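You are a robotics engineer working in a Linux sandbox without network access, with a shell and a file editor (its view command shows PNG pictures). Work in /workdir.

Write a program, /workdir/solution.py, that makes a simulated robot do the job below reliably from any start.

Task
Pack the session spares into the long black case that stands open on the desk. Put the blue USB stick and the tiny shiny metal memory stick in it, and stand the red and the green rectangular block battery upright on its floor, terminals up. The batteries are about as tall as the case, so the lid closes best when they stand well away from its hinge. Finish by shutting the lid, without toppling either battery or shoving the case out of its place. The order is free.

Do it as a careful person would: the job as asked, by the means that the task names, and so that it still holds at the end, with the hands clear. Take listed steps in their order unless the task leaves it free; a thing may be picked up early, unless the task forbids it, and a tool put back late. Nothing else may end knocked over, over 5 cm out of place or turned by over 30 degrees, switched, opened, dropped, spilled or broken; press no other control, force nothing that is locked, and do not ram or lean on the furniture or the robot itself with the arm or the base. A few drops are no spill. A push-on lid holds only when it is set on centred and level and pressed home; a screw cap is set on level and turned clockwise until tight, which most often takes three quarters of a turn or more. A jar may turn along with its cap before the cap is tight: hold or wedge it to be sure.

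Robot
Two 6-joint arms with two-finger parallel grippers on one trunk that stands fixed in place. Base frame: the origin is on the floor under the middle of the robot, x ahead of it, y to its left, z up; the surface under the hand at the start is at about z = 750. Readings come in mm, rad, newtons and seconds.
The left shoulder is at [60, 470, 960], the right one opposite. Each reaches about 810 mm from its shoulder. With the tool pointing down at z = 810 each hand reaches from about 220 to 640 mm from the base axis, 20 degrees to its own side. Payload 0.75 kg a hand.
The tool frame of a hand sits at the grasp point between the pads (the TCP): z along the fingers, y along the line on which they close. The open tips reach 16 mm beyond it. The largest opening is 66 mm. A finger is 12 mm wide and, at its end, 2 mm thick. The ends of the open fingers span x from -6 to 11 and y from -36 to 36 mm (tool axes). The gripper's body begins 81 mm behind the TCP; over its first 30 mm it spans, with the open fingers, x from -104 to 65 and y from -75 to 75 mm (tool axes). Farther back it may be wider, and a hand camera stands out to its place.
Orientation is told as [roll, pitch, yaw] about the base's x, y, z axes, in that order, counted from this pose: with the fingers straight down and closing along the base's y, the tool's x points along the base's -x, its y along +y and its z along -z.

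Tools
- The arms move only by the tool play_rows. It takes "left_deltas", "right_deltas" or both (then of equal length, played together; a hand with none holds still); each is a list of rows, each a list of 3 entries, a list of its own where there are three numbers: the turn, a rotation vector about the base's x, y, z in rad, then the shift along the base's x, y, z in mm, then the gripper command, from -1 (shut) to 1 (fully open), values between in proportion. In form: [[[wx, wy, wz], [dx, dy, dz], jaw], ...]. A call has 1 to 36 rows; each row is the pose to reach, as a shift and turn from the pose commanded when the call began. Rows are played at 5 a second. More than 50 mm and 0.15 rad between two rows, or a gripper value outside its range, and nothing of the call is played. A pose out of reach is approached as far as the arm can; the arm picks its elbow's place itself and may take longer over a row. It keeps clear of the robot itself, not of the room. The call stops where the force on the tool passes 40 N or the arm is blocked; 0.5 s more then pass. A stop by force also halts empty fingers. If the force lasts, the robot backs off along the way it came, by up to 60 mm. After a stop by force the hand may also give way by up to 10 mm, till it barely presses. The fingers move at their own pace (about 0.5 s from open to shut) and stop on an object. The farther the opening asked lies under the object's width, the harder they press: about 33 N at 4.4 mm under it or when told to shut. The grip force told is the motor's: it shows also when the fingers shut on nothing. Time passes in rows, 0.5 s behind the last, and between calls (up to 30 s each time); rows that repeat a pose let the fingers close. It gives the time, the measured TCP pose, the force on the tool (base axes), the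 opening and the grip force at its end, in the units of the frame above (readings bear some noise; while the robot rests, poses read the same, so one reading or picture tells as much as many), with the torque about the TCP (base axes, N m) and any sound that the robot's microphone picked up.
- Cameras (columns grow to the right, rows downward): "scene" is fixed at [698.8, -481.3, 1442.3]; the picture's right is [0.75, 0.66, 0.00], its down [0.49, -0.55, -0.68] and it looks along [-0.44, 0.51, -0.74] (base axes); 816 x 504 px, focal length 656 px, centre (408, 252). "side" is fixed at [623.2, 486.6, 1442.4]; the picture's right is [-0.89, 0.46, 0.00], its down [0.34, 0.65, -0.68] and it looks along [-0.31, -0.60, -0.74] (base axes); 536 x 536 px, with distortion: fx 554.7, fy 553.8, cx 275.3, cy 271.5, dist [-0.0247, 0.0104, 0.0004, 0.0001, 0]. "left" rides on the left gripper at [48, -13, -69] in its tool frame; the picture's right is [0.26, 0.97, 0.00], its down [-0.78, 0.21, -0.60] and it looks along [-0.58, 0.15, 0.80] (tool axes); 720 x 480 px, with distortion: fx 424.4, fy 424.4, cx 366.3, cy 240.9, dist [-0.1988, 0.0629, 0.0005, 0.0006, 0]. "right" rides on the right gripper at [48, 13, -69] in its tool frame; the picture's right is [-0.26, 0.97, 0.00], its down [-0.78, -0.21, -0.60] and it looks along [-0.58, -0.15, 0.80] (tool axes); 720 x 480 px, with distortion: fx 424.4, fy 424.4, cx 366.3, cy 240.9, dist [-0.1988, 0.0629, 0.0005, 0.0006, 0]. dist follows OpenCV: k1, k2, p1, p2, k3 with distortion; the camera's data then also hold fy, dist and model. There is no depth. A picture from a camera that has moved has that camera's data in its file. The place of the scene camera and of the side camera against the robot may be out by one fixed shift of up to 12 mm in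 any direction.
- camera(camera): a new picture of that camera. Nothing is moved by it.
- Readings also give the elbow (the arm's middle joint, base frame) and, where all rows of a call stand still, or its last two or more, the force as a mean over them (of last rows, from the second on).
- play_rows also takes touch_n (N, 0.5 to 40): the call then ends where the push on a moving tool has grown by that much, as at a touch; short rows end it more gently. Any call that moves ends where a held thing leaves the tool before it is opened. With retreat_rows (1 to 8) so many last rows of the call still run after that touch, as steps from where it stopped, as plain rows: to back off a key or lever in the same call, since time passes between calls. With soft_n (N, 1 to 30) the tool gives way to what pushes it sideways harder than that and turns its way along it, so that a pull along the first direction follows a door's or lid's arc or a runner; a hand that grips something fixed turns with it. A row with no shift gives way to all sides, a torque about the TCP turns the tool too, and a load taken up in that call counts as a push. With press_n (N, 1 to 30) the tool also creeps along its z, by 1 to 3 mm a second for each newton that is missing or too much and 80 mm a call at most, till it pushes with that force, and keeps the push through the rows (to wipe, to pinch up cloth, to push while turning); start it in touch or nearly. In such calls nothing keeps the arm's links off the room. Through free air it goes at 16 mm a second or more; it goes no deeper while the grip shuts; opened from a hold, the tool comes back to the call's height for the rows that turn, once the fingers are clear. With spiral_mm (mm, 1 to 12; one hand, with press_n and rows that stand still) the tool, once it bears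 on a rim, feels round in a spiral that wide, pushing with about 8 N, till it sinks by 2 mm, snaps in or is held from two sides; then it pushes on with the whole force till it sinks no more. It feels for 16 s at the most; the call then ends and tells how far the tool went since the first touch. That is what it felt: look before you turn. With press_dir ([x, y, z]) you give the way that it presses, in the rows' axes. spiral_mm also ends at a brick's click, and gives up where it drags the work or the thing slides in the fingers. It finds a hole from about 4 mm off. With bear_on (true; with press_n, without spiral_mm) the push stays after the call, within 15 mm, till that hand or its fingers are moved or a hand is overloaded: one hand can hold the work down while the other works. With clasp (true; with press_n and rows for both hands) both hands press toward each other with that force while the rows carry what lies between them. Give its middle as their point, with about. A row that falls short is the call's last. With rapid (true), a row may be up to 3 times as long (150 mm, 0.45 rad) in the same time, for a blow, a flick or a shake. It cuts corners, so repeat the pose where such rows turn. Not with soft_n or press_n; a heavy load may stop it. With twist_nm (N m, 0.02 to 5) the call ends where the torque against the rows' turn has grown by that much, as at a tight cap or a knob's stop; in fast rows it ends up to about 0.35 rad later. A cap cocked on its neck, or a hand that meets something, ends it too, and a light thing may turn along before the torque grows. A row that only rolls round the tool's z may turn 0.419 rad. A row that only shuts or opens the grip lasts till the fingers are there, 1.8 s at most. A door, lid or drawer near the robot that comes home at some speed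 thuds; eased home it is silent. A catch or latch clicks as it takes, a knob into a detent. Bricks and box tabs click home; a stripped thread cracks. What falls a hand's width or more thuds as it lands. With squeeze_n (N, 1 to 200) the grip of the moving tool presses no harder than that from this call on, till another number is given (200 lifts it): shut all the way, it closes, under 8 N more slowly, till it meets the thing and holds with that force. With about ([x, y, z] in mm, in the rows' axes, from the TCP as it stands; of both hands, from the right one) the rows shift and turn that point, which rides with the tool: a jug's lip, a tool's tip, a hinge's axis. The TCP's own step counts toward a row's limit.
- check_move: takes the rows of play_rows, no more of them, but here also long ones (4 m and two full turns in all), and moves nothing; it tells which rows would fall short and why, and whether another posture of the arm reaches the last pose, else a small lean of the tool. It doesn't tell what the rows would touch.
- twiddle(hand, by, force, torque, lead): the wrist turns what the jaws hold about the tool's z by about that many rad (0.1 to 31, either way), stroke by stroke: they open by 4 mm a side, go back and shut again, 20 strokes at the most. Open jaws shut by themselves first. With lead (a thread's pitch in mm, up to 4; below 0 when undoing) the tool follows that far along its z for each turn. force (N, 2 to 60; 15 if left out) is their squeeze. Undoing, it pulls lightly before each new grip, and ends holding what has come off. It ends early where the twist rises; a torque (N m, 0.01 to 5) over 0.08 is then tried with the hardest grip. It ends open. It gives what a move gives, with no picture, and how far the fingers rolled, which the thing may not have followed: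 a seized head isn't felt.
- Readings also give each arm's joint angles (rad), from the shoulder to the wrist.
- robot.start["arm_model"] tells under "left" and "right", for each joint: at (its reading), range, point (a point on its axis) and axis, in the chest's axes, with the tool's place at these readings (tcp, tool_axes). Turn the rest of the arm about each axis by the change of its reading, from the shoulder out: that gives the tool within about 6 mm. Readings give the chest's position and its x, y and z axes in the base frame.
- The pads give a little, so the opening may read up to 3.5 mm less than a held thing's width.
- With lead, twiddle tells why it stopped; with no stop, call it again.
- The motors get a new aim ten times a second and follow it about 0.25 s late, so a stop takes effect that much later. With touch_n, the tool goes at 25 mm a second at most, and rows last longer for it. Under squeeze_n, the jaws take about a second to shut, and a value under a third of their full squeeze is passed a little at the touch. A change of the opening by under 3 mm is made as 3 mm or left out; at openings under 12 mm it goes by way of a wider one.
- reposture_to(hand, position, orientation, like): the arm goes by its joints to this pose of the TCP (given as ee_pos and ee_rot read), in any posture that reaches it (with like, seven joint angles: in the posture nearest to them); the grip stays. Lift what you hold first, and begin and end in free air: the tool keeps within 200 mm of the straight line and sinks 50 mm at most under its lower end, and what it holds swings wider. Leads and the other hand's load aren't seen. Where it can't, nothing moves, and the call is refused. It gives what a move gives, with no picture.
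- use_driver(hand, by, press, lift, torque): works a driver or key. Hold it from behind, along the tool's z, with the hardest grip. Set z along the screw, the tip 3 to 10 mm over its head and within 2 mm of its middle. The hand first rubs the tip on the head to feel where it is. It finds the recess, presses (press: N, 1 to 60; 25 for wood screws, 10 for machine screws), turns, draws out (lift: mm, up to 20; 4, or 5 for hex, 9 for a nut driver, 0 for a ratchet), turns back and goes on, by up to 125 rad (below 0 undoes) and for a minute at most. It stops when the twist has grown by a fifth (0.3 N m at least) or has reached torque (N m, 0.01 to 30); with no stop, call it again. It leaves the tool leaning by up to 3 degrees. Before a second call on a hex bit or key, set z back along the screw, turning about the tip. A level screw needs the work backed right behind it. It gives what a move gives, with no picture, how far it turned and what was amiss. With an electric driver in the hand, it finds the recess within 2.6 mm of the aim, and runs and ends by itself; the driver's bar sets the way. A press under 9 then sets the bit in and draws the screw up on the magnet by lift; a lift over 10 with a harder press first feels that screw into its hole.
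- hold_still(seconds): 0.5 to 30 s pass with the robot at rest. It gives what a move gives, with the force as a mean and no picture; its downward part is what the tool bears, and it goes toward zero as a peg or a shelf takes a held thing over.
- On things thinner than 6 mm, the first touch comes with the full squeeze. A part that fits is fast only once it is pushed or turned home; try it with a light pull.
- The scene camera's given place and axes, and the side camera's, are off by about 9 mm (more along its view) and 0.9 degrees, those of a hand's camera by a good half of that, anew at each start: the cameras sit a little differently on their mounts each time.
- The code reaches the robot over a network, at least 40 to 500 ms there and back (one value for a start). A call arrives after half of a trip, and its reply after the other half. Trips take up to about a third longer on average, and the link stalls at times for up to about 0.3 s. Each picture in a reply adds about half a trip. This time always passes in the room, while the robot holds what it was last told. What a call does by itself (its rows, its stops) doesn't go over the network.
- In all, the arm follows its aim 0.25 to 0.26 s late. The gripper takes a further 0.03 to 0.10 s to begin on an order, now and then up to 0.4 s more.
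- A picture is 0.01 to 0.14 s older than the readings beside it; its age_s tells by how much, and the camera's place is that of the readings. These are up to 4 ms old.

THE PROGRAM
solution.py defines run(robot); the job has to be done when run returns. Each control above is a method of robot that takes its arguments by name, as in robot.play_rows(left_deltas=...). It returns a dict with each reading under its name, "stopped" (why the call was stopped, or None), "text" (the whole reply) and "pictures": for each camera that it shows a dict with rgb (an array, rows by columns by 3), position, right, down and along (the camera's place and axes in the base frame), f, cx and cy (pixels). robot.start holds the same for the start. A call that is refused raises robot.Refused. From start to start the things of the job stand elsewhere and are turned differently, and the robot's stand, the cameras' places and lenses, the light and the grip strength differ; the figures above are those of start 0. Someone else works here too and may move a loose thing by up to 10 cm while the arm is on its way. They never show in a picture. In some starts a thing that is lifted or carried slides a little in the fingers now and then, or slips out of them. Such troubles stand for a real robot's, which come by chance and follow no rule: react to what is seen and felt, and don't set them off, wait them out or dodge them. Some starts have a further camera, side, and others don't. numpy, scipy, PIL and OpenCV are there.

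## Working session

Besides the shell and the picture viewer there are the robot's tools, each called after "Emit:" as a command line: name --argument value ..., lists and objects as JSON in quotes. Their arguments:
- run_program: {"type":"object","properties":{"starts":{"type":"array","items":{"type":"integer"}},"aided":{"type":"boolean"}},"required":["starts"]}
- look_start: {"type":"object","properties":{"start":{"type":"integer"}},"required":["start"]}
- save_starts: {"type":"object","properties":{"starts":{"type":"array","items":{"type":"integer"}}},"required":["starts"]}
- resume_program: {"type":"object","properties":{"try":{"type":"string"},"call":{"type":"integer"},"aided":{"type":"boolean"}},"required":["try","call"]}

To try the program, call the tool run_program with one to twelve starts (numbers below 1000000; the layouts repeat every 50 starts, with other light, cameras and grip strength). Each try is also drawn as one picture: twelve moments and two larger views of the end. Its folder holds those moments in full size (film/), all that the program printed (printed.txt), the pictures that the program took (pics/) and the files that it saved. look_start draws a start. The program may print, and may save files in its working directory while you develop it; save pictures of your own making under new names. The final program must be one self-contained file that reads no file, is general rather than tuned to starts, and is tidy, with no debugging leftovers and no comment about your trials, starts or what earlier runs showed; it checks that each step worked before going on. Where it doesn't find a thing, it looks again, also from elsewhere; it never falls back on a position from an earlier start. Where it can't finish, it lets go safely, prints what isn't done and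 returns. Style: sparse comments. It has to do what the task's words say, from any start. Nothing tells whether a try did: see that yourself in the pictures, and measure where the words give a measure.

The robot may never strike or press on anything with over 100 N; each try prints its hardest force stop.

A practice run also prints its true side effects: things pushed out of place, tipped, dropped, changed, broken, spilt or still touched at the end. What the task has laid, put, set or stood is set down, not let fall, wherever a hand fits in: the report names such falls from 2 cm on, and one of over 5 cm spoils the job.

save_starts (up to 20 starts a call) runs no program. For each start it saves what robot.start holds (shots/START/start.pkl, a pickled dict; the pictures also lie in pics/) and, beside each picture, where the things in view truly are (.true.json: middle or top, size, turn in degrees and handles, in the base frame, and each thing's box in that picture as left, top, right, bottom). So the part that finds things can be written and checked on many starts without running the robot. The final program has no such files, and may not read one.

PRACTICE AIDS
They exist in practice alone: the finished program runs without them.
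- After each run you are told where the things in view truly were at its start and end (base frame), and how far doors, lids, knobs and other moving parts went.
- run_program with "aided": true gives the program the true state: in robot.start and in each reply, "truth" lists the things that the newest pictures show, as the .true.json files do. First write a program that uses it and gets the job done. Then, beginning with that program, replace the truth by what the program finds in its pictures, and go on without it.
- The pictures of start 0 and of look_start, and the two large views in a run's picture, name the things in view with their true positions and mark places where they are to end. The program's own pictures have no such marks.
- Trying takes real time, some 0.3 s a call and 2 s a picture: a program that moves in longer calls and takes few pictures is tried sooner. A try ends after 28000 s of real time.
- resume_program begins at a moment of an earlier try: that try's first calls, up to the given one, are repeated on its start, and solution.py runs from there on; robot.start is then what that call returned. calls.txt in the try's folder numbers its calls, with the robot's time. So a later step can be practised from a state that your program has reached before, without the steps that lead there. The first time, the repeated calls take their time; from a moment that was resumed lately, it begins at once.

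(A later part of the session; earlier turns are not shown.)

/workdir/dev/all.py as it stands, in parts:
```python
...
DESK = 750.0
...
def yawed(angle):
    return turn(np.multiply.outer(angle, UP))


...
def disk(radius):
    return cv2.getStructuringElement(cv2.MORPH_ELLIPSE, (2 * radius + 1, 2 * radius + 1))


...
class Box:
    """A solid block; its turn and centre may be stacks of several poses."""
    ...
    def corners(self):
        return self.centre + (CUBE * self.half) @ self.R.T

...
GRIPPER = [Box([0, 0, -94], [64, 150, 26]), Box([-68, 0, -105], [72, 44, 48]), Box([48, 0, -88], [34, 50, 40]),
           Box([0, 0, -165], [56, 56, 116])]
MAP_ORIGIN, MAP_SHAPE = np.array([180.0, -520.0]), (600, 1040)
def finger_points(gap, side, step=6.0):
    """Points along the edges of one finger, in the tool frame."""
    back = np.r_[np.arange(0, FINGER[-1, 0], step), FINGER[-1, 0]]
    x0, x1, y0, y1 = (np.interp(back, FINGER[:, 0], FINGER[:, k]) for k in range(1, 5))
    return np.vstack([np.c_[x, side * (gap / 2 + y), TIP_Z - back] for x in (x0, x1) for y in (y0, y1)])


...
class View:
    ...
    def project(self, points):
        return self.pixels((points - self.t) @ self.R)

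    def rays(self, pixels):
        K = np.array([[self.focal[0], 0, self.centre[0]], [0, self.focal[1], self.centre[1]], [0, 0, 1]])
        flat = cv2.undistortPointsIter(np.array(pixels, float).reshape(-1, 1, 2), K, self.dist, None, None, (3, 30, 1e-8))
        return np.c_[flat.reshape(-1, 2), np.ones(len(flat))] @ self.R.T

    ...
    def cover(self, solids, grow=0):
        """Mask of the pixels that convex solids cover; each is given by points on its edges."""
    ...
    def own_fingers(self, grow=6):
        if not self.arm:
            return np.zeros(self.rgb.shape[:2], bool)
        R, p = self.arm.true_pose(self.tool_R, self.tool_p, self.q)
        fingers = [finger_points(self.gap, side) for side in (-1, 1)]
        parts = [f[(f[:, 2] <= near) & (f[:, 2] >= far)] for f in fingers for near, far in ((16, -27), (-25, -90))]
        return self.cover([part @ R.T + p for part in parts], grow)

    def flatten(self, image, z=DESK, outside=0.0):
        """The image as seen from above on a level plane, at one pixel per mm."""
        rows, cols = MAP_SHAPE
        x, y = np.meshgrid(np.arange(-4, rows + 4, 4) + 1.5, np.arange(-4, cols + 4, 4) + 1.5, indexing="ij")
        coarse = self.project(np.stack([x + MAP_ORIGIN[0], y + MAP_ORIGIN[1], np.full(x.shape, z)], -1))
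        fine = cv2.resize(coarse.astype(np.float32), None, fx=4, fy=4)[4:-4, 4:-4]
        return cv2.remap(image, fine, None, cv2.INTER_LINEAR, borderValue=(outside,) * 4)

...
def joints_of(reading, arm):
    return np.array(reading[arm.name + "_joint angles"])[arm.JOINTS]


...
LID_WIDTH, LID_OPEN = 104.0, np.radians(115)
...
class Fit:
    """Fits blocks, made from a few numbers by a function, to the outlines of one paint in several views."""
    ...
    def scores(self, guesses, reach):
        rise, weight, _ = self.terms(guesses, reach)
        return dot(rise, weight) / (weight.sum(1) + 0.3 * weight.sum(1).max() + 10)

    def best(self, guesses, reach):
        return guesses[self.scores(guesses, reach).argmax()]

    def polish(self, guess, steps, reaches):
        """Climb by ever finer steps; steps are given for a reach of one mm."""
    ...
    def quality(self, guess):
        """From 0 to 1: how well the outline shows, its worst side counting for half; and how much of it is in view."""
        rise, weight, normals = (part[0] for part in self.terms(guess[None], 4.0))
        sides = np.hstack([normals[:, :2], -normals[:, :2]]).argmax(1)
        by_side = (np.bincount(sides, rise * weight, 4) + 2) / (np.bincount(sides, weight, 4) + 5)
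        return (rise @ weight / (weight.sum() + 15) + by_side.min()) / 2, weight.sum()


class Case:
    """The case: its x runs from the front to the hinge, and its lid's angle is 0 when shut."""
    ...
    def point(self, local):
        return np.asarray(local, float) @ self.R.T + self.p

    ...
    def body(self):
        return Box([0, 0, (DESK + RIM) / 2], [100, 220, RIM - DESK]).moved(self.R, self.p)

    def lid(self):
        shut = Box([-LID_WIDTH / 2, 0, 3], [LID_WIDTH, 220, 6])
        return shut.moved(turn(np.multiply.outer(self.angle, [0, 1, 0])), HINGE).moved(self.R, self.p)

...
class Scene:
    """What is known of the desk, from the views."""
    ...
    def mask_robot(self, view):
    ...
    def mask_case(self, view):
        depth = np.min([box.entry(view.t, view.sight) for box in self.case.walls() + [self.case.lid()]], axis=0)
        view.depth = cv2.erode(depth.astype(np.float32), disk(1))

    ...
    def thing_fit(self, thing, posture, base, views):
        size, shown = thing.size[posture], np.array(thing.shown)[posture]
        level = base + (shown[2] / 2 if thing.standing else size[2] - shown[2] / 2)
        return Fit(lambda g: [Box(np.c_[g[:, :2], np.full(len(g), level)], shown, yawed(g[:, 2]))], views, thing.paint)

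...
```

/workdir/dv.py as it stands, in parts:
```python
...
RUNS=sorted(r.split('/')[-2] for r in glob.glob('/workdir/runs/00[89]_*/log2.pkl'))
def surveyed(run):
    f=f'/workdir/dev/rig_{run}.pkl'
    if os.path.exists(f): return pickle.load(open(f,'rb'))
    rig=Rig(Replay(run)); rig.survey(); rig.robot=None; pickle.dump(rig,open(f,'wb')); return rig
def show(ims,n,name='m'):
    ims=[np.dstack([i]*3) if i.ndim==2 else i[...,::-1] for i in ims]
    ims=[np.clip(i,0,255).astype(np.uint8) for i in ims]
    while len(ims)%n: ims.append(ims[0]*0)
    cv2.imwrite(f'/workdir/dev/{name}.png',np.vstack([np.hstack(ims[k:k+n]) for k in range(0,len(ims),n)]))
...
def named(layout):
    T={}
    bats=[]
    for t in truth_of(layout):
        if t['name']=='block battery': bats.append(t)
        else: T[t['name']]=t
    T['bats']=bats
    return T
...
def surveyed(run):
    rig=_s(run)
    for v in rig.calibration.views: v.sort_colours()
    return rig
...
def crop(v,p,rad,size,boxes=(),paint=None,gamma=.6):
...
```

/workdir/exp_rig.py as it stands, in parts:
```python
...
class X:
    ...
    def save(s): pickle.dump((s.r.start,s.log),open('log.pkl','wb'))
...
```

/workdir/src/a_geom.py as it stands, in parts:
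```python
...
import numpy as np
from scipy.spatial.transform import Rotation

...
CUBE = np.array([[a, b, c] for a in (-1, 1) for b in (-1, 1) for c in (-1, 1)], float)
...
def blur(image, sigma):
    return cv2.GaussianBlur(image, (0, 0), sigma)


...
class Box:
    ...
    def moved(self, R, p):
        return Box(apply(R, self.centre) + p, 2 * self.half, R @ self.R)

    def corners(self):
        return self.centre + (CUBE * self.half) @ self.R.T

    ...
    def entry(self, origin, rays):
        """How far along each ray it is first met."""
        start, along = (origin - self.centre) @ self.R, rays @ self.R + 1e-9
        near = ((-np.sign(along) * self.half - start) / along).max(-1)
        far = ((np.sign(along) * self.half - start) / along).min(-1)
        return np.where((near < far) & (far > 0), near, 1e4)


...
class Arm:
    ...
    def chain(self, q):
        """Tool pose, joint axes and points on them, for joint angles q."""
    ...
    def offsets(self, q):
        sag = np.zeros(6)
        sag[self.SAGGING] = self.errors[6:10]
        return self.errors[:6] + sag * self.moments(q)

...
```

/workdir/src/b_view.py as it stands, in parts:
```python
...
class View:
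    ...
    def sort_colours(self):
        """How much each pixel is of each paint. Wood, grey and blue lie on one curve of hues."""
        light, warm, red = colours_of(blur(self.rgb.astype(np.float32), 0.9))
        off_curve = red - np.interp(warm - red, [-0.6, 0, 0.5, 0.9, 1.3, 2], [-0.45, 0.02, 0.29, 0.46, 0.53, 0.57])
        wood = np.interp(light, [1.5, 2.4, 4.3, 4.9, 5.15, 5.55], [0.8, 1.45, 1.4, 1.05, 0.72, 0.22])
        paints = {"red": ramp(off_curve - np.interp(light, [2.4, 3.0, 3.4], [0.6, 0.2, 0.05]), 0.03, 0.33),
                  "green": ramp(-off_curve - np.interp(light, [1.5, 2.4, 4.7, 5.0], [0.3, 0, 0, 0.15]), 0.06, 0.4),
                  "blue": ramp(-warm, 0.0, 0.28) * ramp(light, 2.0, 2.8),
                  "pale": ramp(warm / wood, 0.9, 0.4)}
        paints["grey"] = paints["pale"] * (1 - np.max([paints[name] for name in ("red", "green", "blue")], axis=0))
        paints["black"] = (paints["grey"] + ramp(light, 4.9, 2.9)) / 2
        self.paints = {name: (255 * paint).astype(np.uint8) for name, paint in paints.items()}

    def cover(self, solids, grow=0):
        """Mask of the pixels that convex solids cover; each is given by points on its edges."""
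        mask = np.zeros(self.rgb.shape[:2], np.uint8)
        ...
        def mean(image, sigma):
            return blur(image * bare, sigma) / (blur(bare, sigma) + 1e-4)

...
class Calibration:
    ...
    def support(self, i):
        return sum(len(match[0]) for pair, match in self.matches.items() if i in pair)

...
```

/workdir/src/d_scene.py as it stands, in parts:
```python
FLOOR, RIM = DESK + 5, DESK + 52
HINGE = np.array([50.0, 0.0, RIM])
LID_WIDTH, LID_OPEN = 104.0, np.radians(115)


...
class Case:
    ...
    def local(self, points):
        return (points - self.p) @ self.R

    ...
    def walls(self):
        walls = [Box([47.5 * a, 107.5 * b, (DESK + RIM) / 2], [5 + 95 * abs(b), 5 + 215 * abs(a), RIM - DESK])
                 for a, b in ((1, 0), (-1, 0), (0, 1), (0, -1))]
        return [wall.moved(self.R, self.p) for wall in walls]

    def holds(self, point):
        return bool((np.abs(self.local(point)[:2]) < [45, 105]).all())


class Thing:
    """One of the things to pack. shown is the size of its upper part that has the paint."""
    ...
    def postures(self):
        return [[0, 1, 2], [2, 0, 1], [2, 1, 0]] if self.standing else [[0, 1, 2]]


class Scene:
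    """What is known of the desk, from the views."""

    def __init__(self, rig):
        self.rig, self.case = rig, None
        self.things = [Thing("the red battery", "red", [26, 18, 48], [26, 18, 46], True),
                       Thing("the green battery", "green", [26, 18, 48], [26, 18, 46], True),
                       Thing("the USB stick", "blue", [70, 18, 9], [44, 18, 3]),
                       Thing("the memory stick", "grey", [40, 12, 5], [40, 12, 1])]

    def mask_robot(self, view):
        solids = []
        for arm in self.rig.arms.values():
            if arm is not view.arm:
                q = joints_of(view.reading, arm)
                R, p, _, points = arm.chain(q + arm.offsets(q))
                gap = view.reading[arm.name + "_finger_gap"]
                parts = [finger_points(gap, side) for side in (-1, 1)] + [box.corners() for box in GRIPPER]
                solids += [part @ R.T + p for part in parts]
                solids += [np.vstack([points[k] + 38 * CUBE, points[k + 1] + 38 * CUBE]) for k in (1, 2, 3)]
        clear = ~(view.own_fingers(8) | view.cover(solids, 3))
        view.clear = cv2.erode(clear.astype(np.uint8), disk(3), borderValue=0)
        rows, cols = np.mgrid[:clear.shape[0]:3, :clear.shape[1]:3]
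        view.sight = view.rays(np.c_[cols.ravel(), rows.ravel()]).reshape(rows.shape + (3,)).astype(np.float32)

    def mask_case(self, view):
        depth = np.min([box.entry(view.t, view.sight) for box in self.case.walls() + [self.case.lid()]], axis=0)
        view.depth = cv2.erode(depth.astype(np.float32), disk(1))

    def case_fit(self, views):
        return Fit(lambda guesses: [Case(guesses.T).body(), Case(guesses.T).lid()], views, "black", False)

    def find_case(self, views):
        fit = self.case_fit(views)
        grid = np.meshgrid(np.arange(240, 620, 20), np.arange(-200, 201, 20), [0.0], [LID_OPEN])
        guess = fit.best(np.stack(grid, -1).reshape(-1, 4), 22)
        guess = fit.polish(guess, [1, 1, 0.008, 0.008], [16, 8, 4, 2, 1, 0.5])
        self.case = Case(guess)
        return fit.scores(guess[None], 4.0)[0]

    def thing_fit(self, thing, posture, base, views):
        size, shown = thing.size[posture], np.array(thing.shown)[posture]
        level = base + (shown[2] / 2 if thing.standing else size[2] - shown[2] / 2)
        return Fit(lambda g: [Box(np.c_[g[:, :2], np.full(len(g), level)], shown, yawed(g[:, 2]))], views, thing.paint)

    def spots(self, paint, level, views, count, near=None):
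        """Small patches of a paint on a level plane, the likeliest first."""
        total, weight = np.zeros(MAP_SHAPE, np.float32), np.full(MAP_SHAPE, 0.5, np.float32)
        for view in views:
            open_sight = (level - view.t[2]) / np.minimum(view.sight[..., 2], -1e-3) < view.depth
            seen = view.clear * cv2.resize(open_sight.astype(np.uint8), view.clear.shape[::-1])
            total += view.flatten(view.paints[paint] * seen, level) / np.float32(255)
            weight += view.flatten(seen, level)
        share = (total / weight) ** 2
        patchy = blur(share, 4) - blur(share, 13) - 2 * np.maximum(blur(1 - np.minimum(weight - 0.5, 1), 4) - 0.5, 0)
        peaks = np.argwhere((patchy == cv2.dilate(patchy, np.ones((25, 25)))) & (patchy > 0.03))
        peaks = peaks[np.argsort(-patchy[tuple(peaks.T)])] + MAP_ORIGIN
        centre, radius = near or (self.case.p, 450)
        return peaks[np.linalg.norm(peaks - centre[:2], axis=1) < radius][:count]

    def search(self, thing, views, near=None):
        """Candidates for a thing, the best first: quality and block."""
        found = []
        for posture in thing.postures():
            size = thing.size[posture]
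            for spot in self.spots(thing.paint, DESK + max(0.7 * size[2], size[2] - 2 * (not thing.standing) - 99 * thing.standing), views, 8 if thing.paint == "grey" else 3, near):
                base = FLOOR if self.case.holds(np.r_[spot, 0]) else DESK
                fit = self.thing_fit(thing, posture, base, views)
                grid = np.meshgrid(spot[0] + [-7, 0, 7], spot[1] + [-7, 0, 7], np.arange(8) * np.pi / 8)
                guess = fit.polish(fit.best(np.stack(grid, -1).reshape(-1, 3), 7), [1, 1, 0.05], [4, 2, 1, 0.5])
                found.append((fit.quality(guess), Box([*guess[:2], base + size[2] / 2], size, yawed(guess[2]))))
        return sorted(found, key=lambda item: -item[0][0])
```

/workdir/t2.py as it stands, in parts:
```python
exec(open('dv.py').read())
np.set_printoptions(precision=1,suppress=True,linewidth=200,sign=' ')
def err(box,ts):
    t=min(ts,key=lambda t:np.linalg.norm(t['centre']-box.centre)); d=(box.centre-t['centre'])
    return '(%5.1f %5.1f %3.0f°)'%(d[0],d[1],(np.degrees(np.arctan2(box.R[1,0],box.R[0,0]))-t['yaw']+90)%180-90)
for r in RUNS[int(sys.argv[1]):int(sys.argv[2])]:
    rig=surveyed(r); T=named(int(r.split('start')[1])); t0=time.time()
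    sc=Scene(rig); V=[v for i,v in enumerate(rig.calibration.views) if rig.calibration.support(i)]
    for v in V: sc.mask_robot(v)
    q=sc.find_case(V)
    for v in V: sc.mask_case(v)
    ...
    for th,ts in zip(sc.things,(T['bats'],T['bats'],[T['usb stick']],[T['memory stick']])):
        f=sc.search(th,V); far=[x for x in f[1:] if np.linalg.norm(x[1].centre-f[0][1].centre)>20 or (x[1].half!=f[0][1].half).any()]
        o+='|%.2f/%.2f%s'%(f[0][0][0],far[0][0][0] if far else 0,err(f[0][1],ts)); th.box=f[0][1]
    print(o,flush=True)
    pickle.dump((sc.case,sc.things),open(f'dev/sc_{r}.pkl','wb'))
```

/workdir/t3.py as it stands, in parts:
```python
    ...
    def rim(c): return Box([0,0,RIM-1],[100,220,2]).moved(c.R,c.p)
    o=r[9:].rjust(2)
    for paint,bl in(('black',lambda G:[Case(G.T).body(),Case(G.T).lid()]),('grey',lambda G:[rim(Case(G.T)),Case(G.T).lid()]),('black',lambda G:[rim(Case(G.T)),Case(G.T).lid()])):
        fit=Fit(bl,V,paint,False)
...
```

```bash
cd /workdir && python3 - <<'E'
exec(open('dv.py').read())
ims=[]
for r,ks in(('009_start1',(0,4,5)),('009_start22',(1,5,10))):
    rig=surveyed(r); V=rig.calibration.views; case,th=pickle.load(open(f'dev/sc_{r}.pkl','rb')); T=named(int(r.split('start')[1]))
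    ts=[min(ts,key=lambda t:np.linalg.norm(t['centre']-x.box.centre))['centre']-x.box.centre for x,ts in zip([th[0],th[1],th[3]],(T['bats'],T['bats'],[T['memory stick']]))]
    case=Case(np.r_[T['microphone case']['centre'][:2]-((ts[0]+ts[1]+2*ts[2])/4)[:2],0,LID_OPEN])
    for k in ks:
        v=V[k]; p=case.point([10,0,810]); im=crop(v,p,135,600,gamma=.45)
        u=v.project(p); kk=300/(135*v.focal[0]/np.linalg.norm(p-v.t))
        pts=np.vstack([case.point([[a*w,b*l,z] for a in(-1,1) for b in(-1,0,1)]) for w,l,z in((50,110,802),(45,105,802),(50,110,750),(45,105,755))]+[case.lid().corners()])
        for j,q in enumerate((v.project(pts)-u)*kk+300): cv2.circle(im,tuple(np.clip(q,-99,999).round().astype(int).tolist()),2,[(0,255,255),(255,255,0),(255,0,255),(0,255,0),(255,255,255),(255,255,255)][j//6],-1)
        ims.append(im)
show(ims,3)
E
```

```text
(no output)
```

View /workdir/dev/m.png

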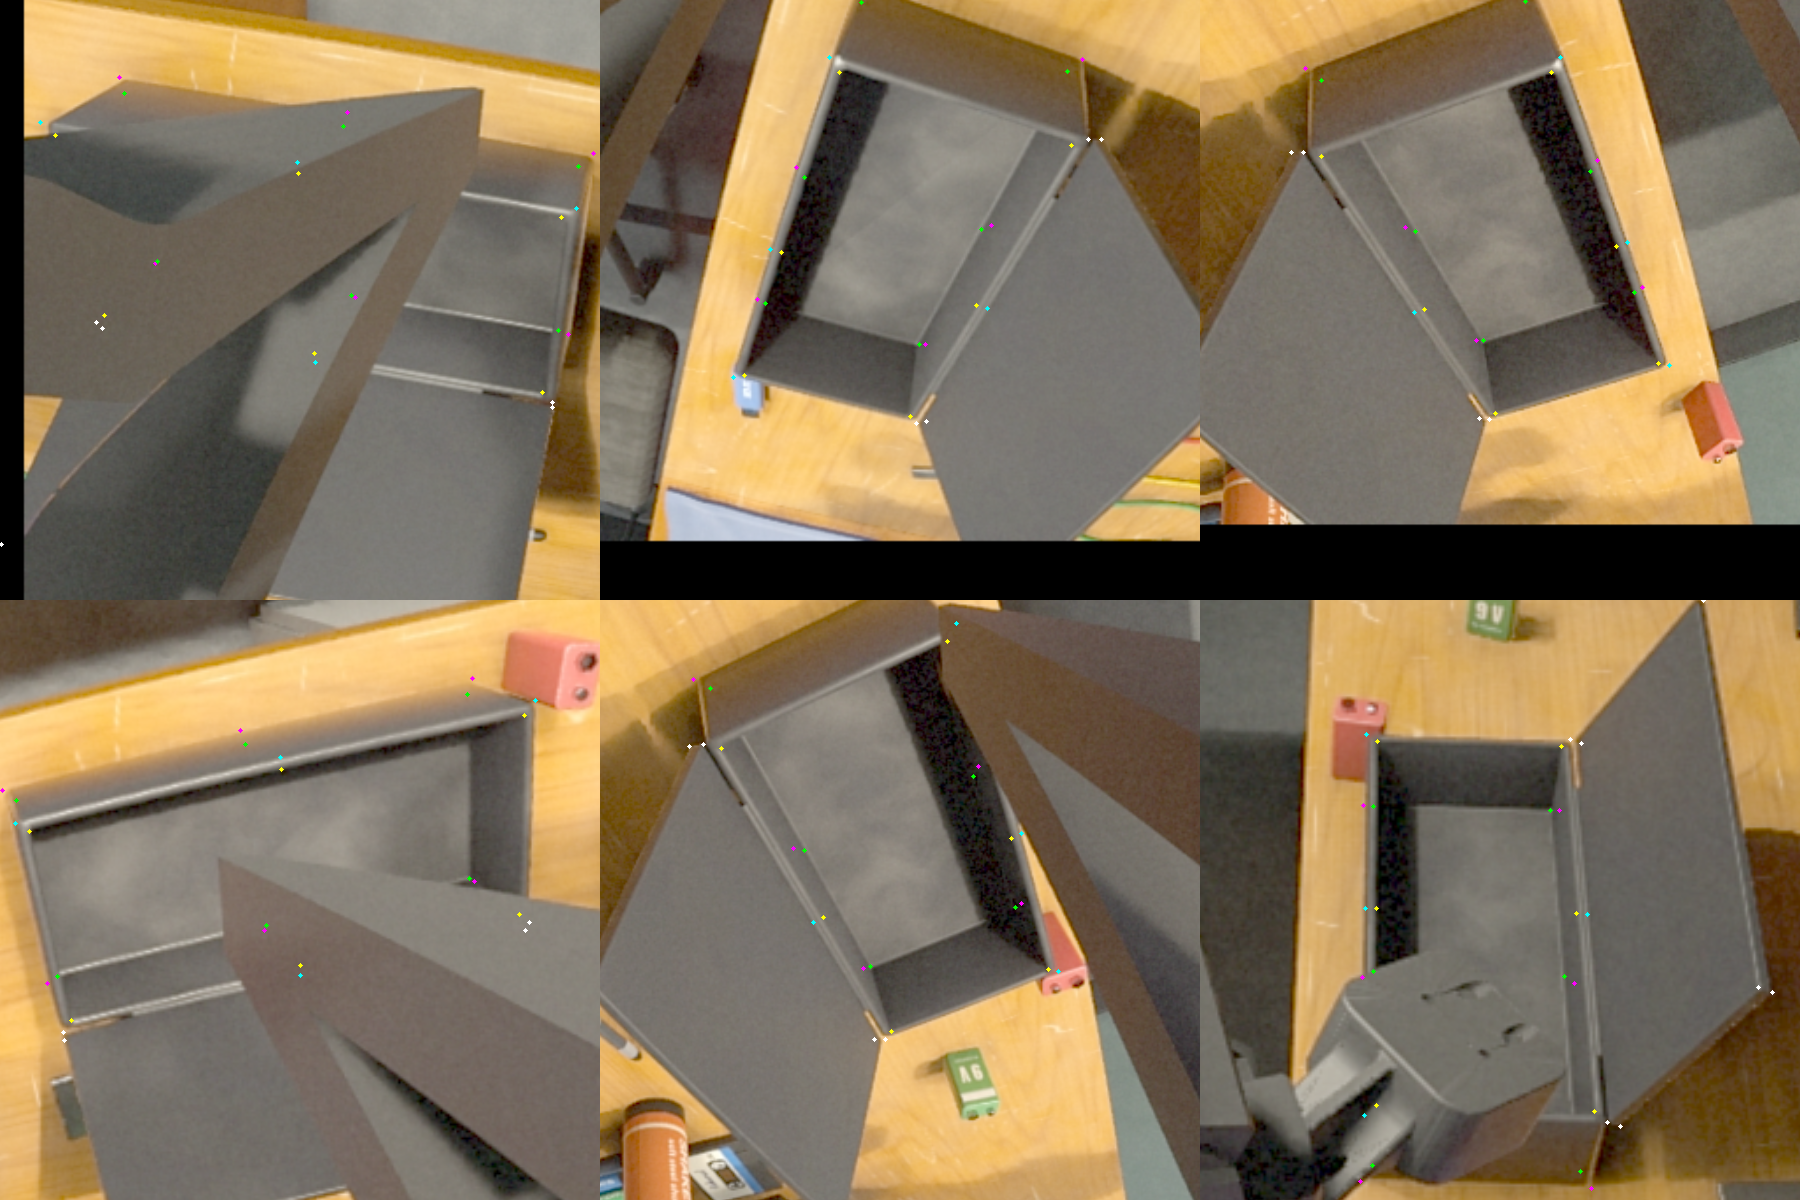

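```bash
cd /workdir && python3 - <<'E'
s=open('t3.py').read()
a=s.index("    for paint,bl"); b=s.index("    print(o")
s=s[:a]+'''    fit=Fit(lambda G:[rim(Case(G.T)),Case(G.T).lid()],V,'grey',False)
    grid=np.stack(np.meshgrid(np.arange(240, 620, 20), np.arange(-200, 201, 20), [0.0], [LID_OPEN]),-1).reshape(-1,4)
    g1=fit.polish(fit.best(grid,22),[1,1,.006,0],[12,6,3])
    def shr(b,k): return Box(b.centre,2*b.half-k,b.R)
    for paint,k,free in(('grey',0,0),('grey',1.5,0),('black',1.5,0),('grey',1.5,.008)):
        fit=Fit(lambda G:[shr(Case(G.T).body(),k),shr(Case(G.T).lid(),k)],V,paint,False,DESK+45)
        g=fit.polish(g1,[1,1,.006,free],[3,1.5,.7])
        o+=' | %.2f (%5.1f %5.1f %4.1f %4.1f)'%(fit.scores(g[None],4)[0],*(g-g0)[:2],*np.degrees(g-g0)[2:])
'''+s[b:]
open('t3.py','w').write(s)
E
python3 t3.py 0 7 > dev/a.txt & python3 t3.py 7 13 > dev/b.txt; wait; cat dev/a.txt dev/b.txt
```

```text
 2 | 0.31 ( -0.2   1.3 -0.5  0.0) | 0.36 (  0.6  -0.1  0.0  0.0) | 0.23 (  0.6  -0.1  0.0  0.0) | 0.36 (  0.6  -0.1  0.0  0.0)
 1 | 0.30 (  0.4  -1.4  0.0  0.0) | 0.35 ( -0.2   0.1 -0.2  0.0) | 0.23 ( -0.2   0.8 -0.2  0.0) | 0.35 ( -0.2   0.8 -0.2 -0.7)
11 | 0.26 ( -1.8   0.0  1.3  0.0) | 0.30 ( -0.2   1.5 -0.3  0.0) | 0.21 ( -0.2   1.5 -0.5  0.0) | 0.31 (  0.5   1.5 -0.8 -1.4)
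12 | 0.28 (  0.3   0.6  0.0  0.0) | 0.33 (  0.3  -0.9  0.5  0.0) | 0.21 (  0.4  -0.9  0.5  0.0) | 0.33 (  0.4  -0.9  0.5 -0.7)
13 | 0.27 ( -3.6   0.4  0.8  0.0) | 0.32 ( -0.6  -0.3 -0.3  0.0) | 0.22 (  0.1   0.4 -0.5  0.0) | 0.33 (  0.1   0.4  0.0 -1.7)
22 | 0.28 ( -2.2  -0.5  0.8  0.0) | 0.31 (  0.0   0.2 -0.2  0.0) | 0.19 (  0.7   0.2 -0.2  0.0) | 0.31 (  0.0   0.2  0.0 -0.3)
23 | 0.34 (  0.5   0.1 -0.0  0.0) | 0.36 ( -0.2  -0.7  0.5  0.0) | 0.23 ( -0.2  -0.7  0.3  0.0) | 0.36 ( -0.2  -0.6 -0.0  1.0)
27 | 0.29 ( -1.2  -1.0  1.3  0.0) | 0.31 ( -0.6   0.5  1.3  0.0) | 0.20 (  1.1   0.5  0.0  0.0) | 0.32 ( -1.2   0.5  1.3  0.7)
31 | 0.31 ( -1.1  -0.7 -0.8  0.0) | 0.30 (  0.3  -0.7 -0.6  0.0) | 0.19 (  0.3  -0.8 -0.2  0.0) | 0.31 ( -0.4  -0.7 -0.8  0.3)
36 | 0.21 ( -3.0  -1.5  1.5  0.0) | 0.22 ( -1.5  -0.7  0.8  0.0) | 0.14 ( -0.8  -0.7  0.8  0.0) | 0.23 ( -2.9  -0.7  0.8  0.6)
38 | 0.26 ( -0.8  -1.7  1.0  0.0) | 0.32 ( -0.1  -0.2  0.0  0.0) | 0.21 ( -0.1  -0.1  0.0  0.0) | 0.32 ( -0.1   0.6  0.0 -1.4)
 6 | 0.28 ( -1.3   0.8  0.3  0.0) | 0.29 (  0.2   0.8  0.0  0.0) | 0.20 (  1.0   0.8  0.0  0.0) | 0.29 (  0.3   0.8  0.0 -0.4)
 7 | 0.23 ( -2.8  -0.5 -0.8  0.0) | 0.25 ( -0.4  -0.5  0.0  0.0) | 0.18 (  0.9   0.2  0.5  0.0) | 0.24 (  0.2  -0.5 -0.2 -1.4)
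```

```bash
cd /workdir && python3 - <<'E'
exec(open('dv.py').read())
ims=[]
for r,k in(('009_start7',1),('009_start36',1),('009_start12',1),('009_start31',0),('009_start7',0)):
    rig=surveyed(r); V=rig.calibration.views; case,th=pickle.load(open(f'dev/sc_{r}.pkl','rb')); sc=Scene(rig); sc.case=case; b=th[k].box
    for v in V: sc.mask_robot(v); sc.mask_case(v)
    fit=lambda v:sc.thing_fit(th[k],[0,1,2],DESK,[v]).quality(np.r_[b.centre[:2],np.arctan2(b.R[1,0],b.R[0,0])])[1]
    V=sorted(V,key=fit,reverse=True)[:5]
    for v in V: ims+=[crop(v,b.centre,40,170,[],None),crop(v,b.centre,40,170,[b],th[k].paint)]
show(ims,10)
E
```

```text
(no output)
```

View /workdir/dev/m.png

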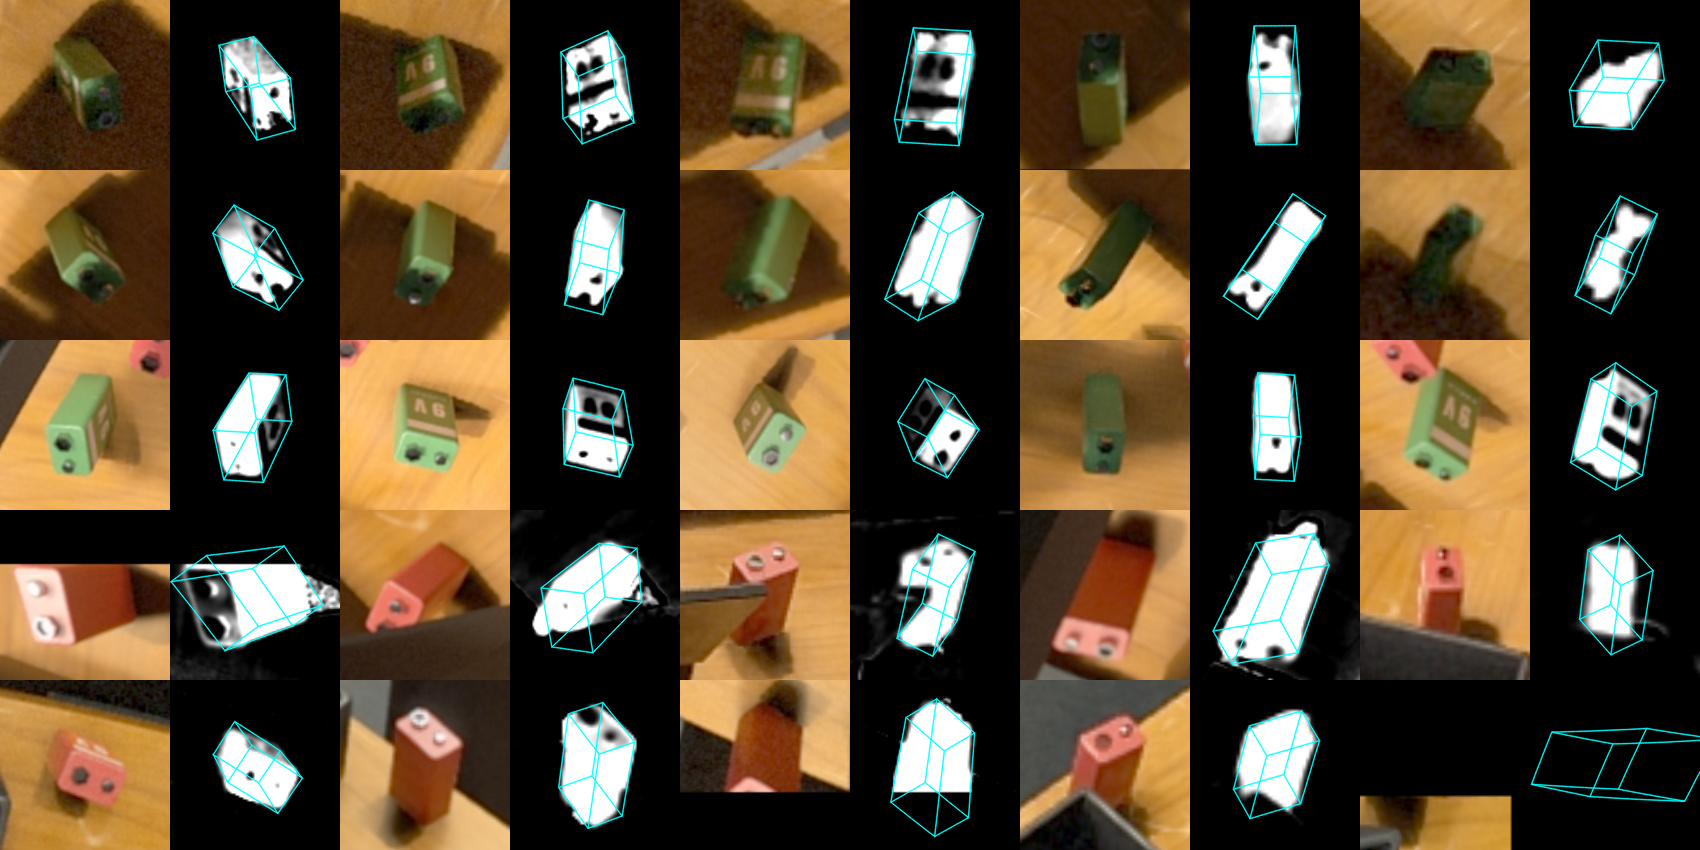

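```bash
cd /workdir && python3 - <<'E'
s=open('src/b_view.py').read()
s=s.replace('[0.3, 0, 0, 0.15]), 0.06, 0.4)','[0.3, 0, 0, 0.18]), 0.05, 0.27)')
s=s.replace('''for name, paint in paints.items()}
''','''for name, paint in paints.items()}
        for name in ("red", "green", "blue"):
            self.paints[name] = cv2.morphologyEx(self.paints[name], cv2.MORPH_CLOSE, disk(4 if self.arm else 2))
''')
open('src/b_view.py','w').write(s)
E
cat > t4.py <<'E'
exec(open('dv.py').read())
D=[[],[],[],[]]
for r in RUNS:
    rig=surveyed(r); T=named(int(r.split('start')[1])); sc=Scene(rig); V=[v for i,v in enumerate(rig.calibration.views) if rig.calibration.support(i)]
    sc.case,th=pickle.load(open(f'dev/sc_{r}.pkl','rb'))
    for v in V: sc.mask_robot(v); sc.mask_case(v); del v.grain,v.bare,v.rgb,v.sight
    for k,ts in enumerate((T['bats'],T['bats'],[T['usb stick']],[T['memory stick']])):
        b=th[k].box; t=min(ts,key=lambda t:np.linalg.norm(t['centre']-b.centre))
        D[k].append((V,np.r_[b.centre[:2],np.radians(t['yaw'])]))
for k,P in enumerate(([26,18,750,796],[26,18,750,796],[44,18,756,759],[40,12,754,755])):
    paint=th[k].paint; mk=lambda P,V:Fit(lambda g:[Box(np.c_[g[:,:2],np.full(len(g),(P[2]+P[3])/2)],[P[0],P[1],max(P[3]-P[2],.1)],yawed(g[:,2]))],V,paint)
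    for it in range(3):
        G=[mk(P,V).polish(g,[1,1,0],[2,1,.5]) for V,g in D[k]]
        for j in range(4):
            vals=P[j]+np.arange(-2,2.1,.5); s=[np.mean([mk(P[:j]+[v]+P[j+1:],V).scores(g[None],1.5)[0] for (V,_),g in zip(D[k],G)]) for v in vals]; P[j]=float(vals[np.argmax(s)])
    print(paint,P,max(s),flush=True)
E
python3 t4.py
```

```text
red [25.5, 17.0, 749.5, 796.0] 0.45869322112074146
green [25.0, 17.0, 750.5, 795.5] 0.4431037936701062
blue [44.0, 16.5, 754.5, 756.5] 0.5833483536313936
grey [39.5, 11.5, 753.0, 753.0] 0.5057863546890136
```

```bash
cd /workdir && python3 - <<'E'
s=open('src/d_scene.py').read()
a=s.index('class Scene:')
s=s[:a]+'''class Scene:
    """What is known of the desk, from the views."""

    def __init__(self, rig):
        self.rig, self.case, self.clutter = rig, None, None
        self.things = [Thing("the red battery", "red", [26, 18, 48], [25.5, 17, 46], True),
                       Thing("the green battery", "green", [26, 18, 48], [25, 17, 46], True),
                       Thing("the USB stick", "blue", [70, 18, 9], [44, 16.5, 2]),
                       Thing("the memory stick", "grey", [40, 12, 5], [39.5, 11.5, 0.2])]

    def mask_robot(self, view):
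        solids = []
        for arm in self.rig.arms.values():
            if arm is not view.arm:
                q = joints_of(view.reading, arm)
                R, p, _, points = arm.chain(q + arm.offsets(q))
                gap = view.reading[arm.name + "_finger_gap"]
                parts = [finger_points(gap, side) for side in (-1, 1)] + [box.corners() for box in GRIPPER]
                solids += [part @ R.T + p for part in parts]
                solids += [np.vstack([points[k] + 38 * CUBE, points[k + 1] + 38 * CUBE]) for k in (1, 2, 3)]
        clear = ~(view.own_fingers(8) | view.cover(solids, 3))
        view.clear = cv2.erode(clear.astype(np.uint8), disk(3), borderValue=0)
        rows, cols = np.mgrid[:clear.shape[0]:3, :clear.shape[1]:3]
        view.sight = view.rays(np.c_[cols.ravel(), rows.ravel()]).reshape(rows.shape + (3,)).astype(np.float32)

    def mask_case(self, view):
        depth = np.min([box.entry(view.t, view.sight) for box in self.case.walls() + [self.case.lid()]], axis=0)
        view.depth = cv2.erode(depth.astype(np.float32), disk(1))

    def case_fit(self, views):
        def blocks(guesses):
            case = Case(guesses.T)
            return [case.body().grown(-0.75), case.lid().grown(-0.75)]
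        return Fit(blocks, views, "black", False, RIM - 7)

    def find_case(self, views, centre, radius, angle):
        """The best fitting case within a radius, with its lid at an angle, and how well it fits."""
        def blocks(guesses):
            case = Case(guesses.T)
            return [Box([0, 0, RIM - 1], [100, 220, 2]).moved(case.R, case.p), case.lid()]

        rough, fine = Fit(blocks, views, "grey", False), self.case_fit(views)
        steps = np.arange(-radius, radius + 1, 20)
        grid = np.stack(np.meshgrid(centre[0] + steps, centre[1] + steps, [-0.3, 0, 0.3], [angle]), -1).reshape(-1, 4)
        guess = rough.polish(rough.best(grid, 22), [1, 1, 0.006, 0], [12, 6, 3])
        guess = fine.polish(guess, [1, 1, 0.006, 0], [3, 1.5, 0.7])
        return Case(guess), fine.scores(guess[None], 4.0)[0]

    def thing_fit(self, thing, posture, base, views):
        shown = np.array(thing.shown)[posture]
        level = base + (shown[2] / 2 if thing.standing else 0.6 * thing.size[2])
        return Fit(lambda g: [Box(np.c_[g[:, :2], np.full(len(g), level)], shown, yawed(g[:, 2]))], views, thing.paint)

    def fit_thing(self, thing, posture, spot, views):
        """The thing in one posture near a spot: how well it fits, how much of it is in view, and its block."""
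        base = FLOOR if self.case.holds(spot) else DESK
        fit, guess = self.thing_fit(thing, posture, base, views), np.r_[spot[:2], 0]
        for shift, count, reach in ((7, 8, 7), (3, 12, 3)):
            grid = np.meshgrid([-shift, 0, shift], [-shift, 0, shift], np.arange(count) * np.pi / count)
            guess = fit.best(guess + np.stack(grid, -1).reshape(-1, 3), reach)
            guess = fit.polish(guess, [1, 1, 0.05], [reach / 2, reach / 4, 0.5][:2 + (reach < 5)])
        size = thing.size[posture]
        return (*fit.quality(guess), Box([*guess[:2], base + size[2] / 2], size, yawed(guess[2])))

    def spots(self, paint, level, views, centre, radius):
        """Small patches of a paint on a level plane, the likeliest first."""
        total, weight = np.zeros(MAP_SHAPE, np.float32), np.full(MAP_SHAPE, 0.5, np.float32)
        for view in views:
            open_sight = (level - view.t[2]) / np.minimum(view.sight[..., 2], -1e-3) < view.depth
            seen = view.clear * cv2.resize(open_sight.astype(np.uint8), view.clear.shape[::-1])
            total += view.flatten(view.paints[paint] * seen, level) / np.float32(255)
            weight += view.flatten(seen, level)
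        share = (total / weight) ** 2
        patchy = blur(share, 4) - blur(share, 13)
        peaks = np.argwhere((patchy == cv2.dilate(patchy, np.ones((25, 25)))) & (patchy > 0.03))
        peaks = peaks[np.argsort(-patchy[tuple(peaks.T)])] + MAP_ORIGIN
        return peaks[np.linalg.norm(peaks - centre[:2], axis=1) < radius]

    def search(self, thing, views, centre, radius):
        """Candidates for a thing, the best first."""
        found = []
        for posture in thing.postures():
            spots = self.spots(thing.paint, DESK + 0.65 * thing.size[posture][2], views, centre, radius)
            found += [self.fit_thing(thing, posture, spot, views) for spot in spots[:10 if thing.paint == "grey" else 3]]
        return sorted(found, key=lambda item: -item[0])

    def map_clutter(self, views):
        """Distances to whatever else stands on the desk, on a coarse grid: space that no view sees the desk through."""
        known = [box.corners() for box in [self.case.body(), self.case.lid()] + [t.box for t in self.things if t.box]]
        marks = []
        for view in views:
            odd = (np.max([view.paints[name] for name in ("grey", "red", "green")], axis=0) > 70) & (view.paints["blue"] < 128)
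            fresh = view.clear * ~view.cover(known, 6)
            marks.append(np.dstack([fresh * odd, fresh * ~odd, fresh]).astype(np.uint8))
        levels = []
        for height in CELL * np.arange(0.5, 22):
            odd, bare, _ = np.moveaxis(sum(view.flatten(mark, DESK + height)[CELL // 2::CELL, CELL // 2::CELL]
                                           for view, mark in zip(views, marks)), -1, 0)
            if not levels:
                below = np.zeros(odd.shape, np.uint8)
                cv2.fillConvexPoly(below, cv2.convexHull(cv2.findNonZero(((bare > 1) & (bare > 3 * odd)).astype(np.uint8))), 1)
                below = cv2.erode(below, disk(2))
            filled = (odd >= 2) & (odd > 1.5 * bare) if height < 40 else (odd >= 2) & (odd > 4 * bare)
            levels.append(filled & (below > 0))
            below = cv2.dilate(np.any(levels[-3:], axis=0).astype(np.uint8), disk(1))
        filled = np.logical_or.accumulate(levels[::-1])[::-1]
        self.clutter = CELL * (ndimage.distance_transform_edt(~np.pad(filled, ((0, 8), (0, 0), (0, 0)))) - 0.5)
        return filled

    def clutter_distance(self, points):
        cells = ((points - [*MAP_ORIGIN, DESK]) / CELL).astype(int)
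        x, y, z = (np.clip(cells[..., k], 0, self.clutter.shape[(k + 1) % 3] - 1) for k in range(3))
        return self.clutter[z, x, y]
'''
s=s.replace('LID_WIDTH, LID_OPEN = 104.0, np.radians(115)','LID_WIDTH, LID_OPEN = 104.0, np.radians(115)\nCELL = 6')
s=s.replace('return bool((np.abs(self.local(point)[:2]) < [45, 105]).all())','return bool((np.abs(self.local(np.r_[point[:2], 0])[:2]) < [45, 105]).all())')
open('src/d_scene.py','w').write(s)
s=open('src/a_geom.py').read()
s=s.replace('''    def corners(self):''','''    def grown(self, by):
        return Box(self.centre, 2 * (self.half + by), self.R)

    def corners(self):''').replace('from scipy.spatial','from scipy import ndimage\nfrom scipy.spatial')
open('src/a_geom.py','w').write(s)
s=open('t2.py').read()
s=s.replace("q=sc.find_case(V)","sc.case,q=sc.find_case(V,[430,0],180,LID_OPEN)").replace("f=sc.search(th,V);","f=[((a,b),c) for a,b,c in sc.search(th,V,sc.case.p,450)];")
s=s.replace("    print(o,flush=True)","    t1=time.time(); F=sc.map_clutter(V); print(o,'%.0f %.0f'%(t1-t0,time.time()-t1),flush=True); np.save(f'dev/h_{r}.npy',F.sum(0))").replace("(sc.case,sc.things),open(f'dev/sc_{r}.pkl','wb'))","(sc.case,sc.things),open(f'dev/sc_{r}.pkl','wb')); np.save(f'dev/cl_{r}.npy',sc.clutter)")
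open('t2.py','w').write(s)
E
python3 t2.py 0 7 > dev/a.txt & python3 t2.py 7 13 > dev/b.txt; wait; cat dev/a.txt dev/b.txt
python3 - <<'E'
exec(open('/workdir/dv.py').read())
ims=[]
for r in RUNS[:12]:
    h=np.load(f'dev/h_{r}.npy'); im=cv2.applyColorMap(cv2.resize((h*11).astype(np.uint8),None,fx=3,fy=3,interpolation=0),cv2.COLORMAP_JET)[...,::-1].copy(); im[cv2.resize((h==0).astype(np.uint8),None,fx=3,fy=3,interpolation=0)>0]=0
    case,th=pickle.load(open(f'dev/sc_{r}.pkl','rb'))
    for b in [case.body()]+[t.box for t in th]: cv2.polylines(im,[cv2.convexHull(((b.corners()[:,:2]-MAP_ORIGIN)[:,::-1]/2).astype(np.int32))],True,(255,255,255))
    cv2.putText(im,r[9:],(5,20),0,.6,(255,255,0)); ims.append(im)
show(ims,3)
E
```

```text
 2 0.23 (  0.8   3.3  0.0 115)|0.86/0.21( -1.0   2.2  -1°)|0.82/0.32( -1.0   4.5  -3°)|0.84/0.31( -0.2   2.0   1°)|0.79/0.39(  1.5   4.2   1°) 7 2
 1 0.24 ( -2.5  -1.5 -0.2 115)|0.78/0.25( -1.0   0.2  -2°)|0.87/0.30( -1.5  -1.5   2°)|0.80/0.33( -5.5   4.5  -1°)|0.78/0.37( -4.5  -2.5  -0°) 7 2
11 0.21 ( -4.5  -1.5 -0.5 115)|0.81/0.20( -3.8  -2.8  -1°)|0.71/0.28( -4.2  -3.0   2°)|0.94/0.20(  0.0  -0.8   1°)|0.91/0.38( -5.2  -2.0  -1°) 7 2
12 0.21 (  4.0   2.5  0.5 115)|0.84/0.23(  2.2   3.2   2°)|0.74/0.18(  2.5   3.5  -2°)|0.92/0.25( 11.2   0.5   1°)|0.83/0.38(  4.5   3.2   2°) 7 2
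13 0.22 ( -3.7  -1.5 -0.5 115)|0.86/0.22( -2.2  -1.2   1°)|0.90/0.26( -1.8  -1.8  -0°)|0.83/0.22( -2.8  -7.0  -1°)|0.87/0.38( -4.5  -2.2  -0°) 7 2
22 0.19 ( -2.2  -1.7 -0.3 115)|0.88/0.25( -1.8  -1.0   0°)|0.75/0.20( -1.2  -1.0  -1°)|0.89/0.32(-10.0  -2.5  -0°)|0.79/0.43( -3.5  -2.2  -0°) 7 2
23 0.23 ( -4.7   0.2  0.3 115)|0.79/0.26( -5.0   1.0   1°)|0.73/0.26( -5.5   0.8   1°)|0.85/0.33( -5.8  -7.0  -0°)|0.84/0.39( -5.0   1.2   0°) 7 2
27 0.21 ( -1.5  -1.0  0.2 115)|0.82/0.22( -2.8  -1.0  -0°)|0.84/0.27( -2.5  -1.2  -3°)|0.89/0.29( -5.8  -6.8   0°)|0.82/0.40( -2.5  -1.0   1°) 6 2
31 0.19 ( -2.5  -3.3 -0.2 115)|0.60/0.30( -2.5  -2.0   3°)|0.69/0.40( -1.5  -3.2   1°)|0.81/0.20(  2.2  -3.5  -0°)|0.67/0.34( -5.0  -3.2   0°) 7 2
36 0.14 ( -1.0   3.8  0.8 115)|0.81/0.20( -2.2   4.5  -1°)|0.71/0.26( -1.8   6.0   5°)|0.86/0.23(  2.0  -0.5   0°)|0.85/0.34(  1.8   5.2   1°) 7 2
38 0.21 (  2.0  -5.3  0.3 115)|0.88/0.23(  2.5  -4.5  -1°)|0.86/0.36(  2.2  -5.8  -0°)|0.82/0.37(  5.8  -8.5   0°)|0.78/0.40(  1.0  -5.0   1°) 7 2
 6 0.20 (  7.0  -3.0  0.0 115)|0.86/0.28(  9.0  -3.5  -2°)|0.72/0.25(  7.5  -4.5  -4°)|0.80/0.25(  0.8  -6.2  -0°)|0.87/0.40(  5.2  -3.2  -0°) 7 2
 7 0.18 ( -2.5   3.7  0.3 115)|0.71/0.25( -4.2   4.2  -3°)|0.75/0.23( -2.8   4.8  -1°)|0.84/0.30( -6.8   6.8   1°)|0.81/0.35( -2.5   3.0   0°) 7 2
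```

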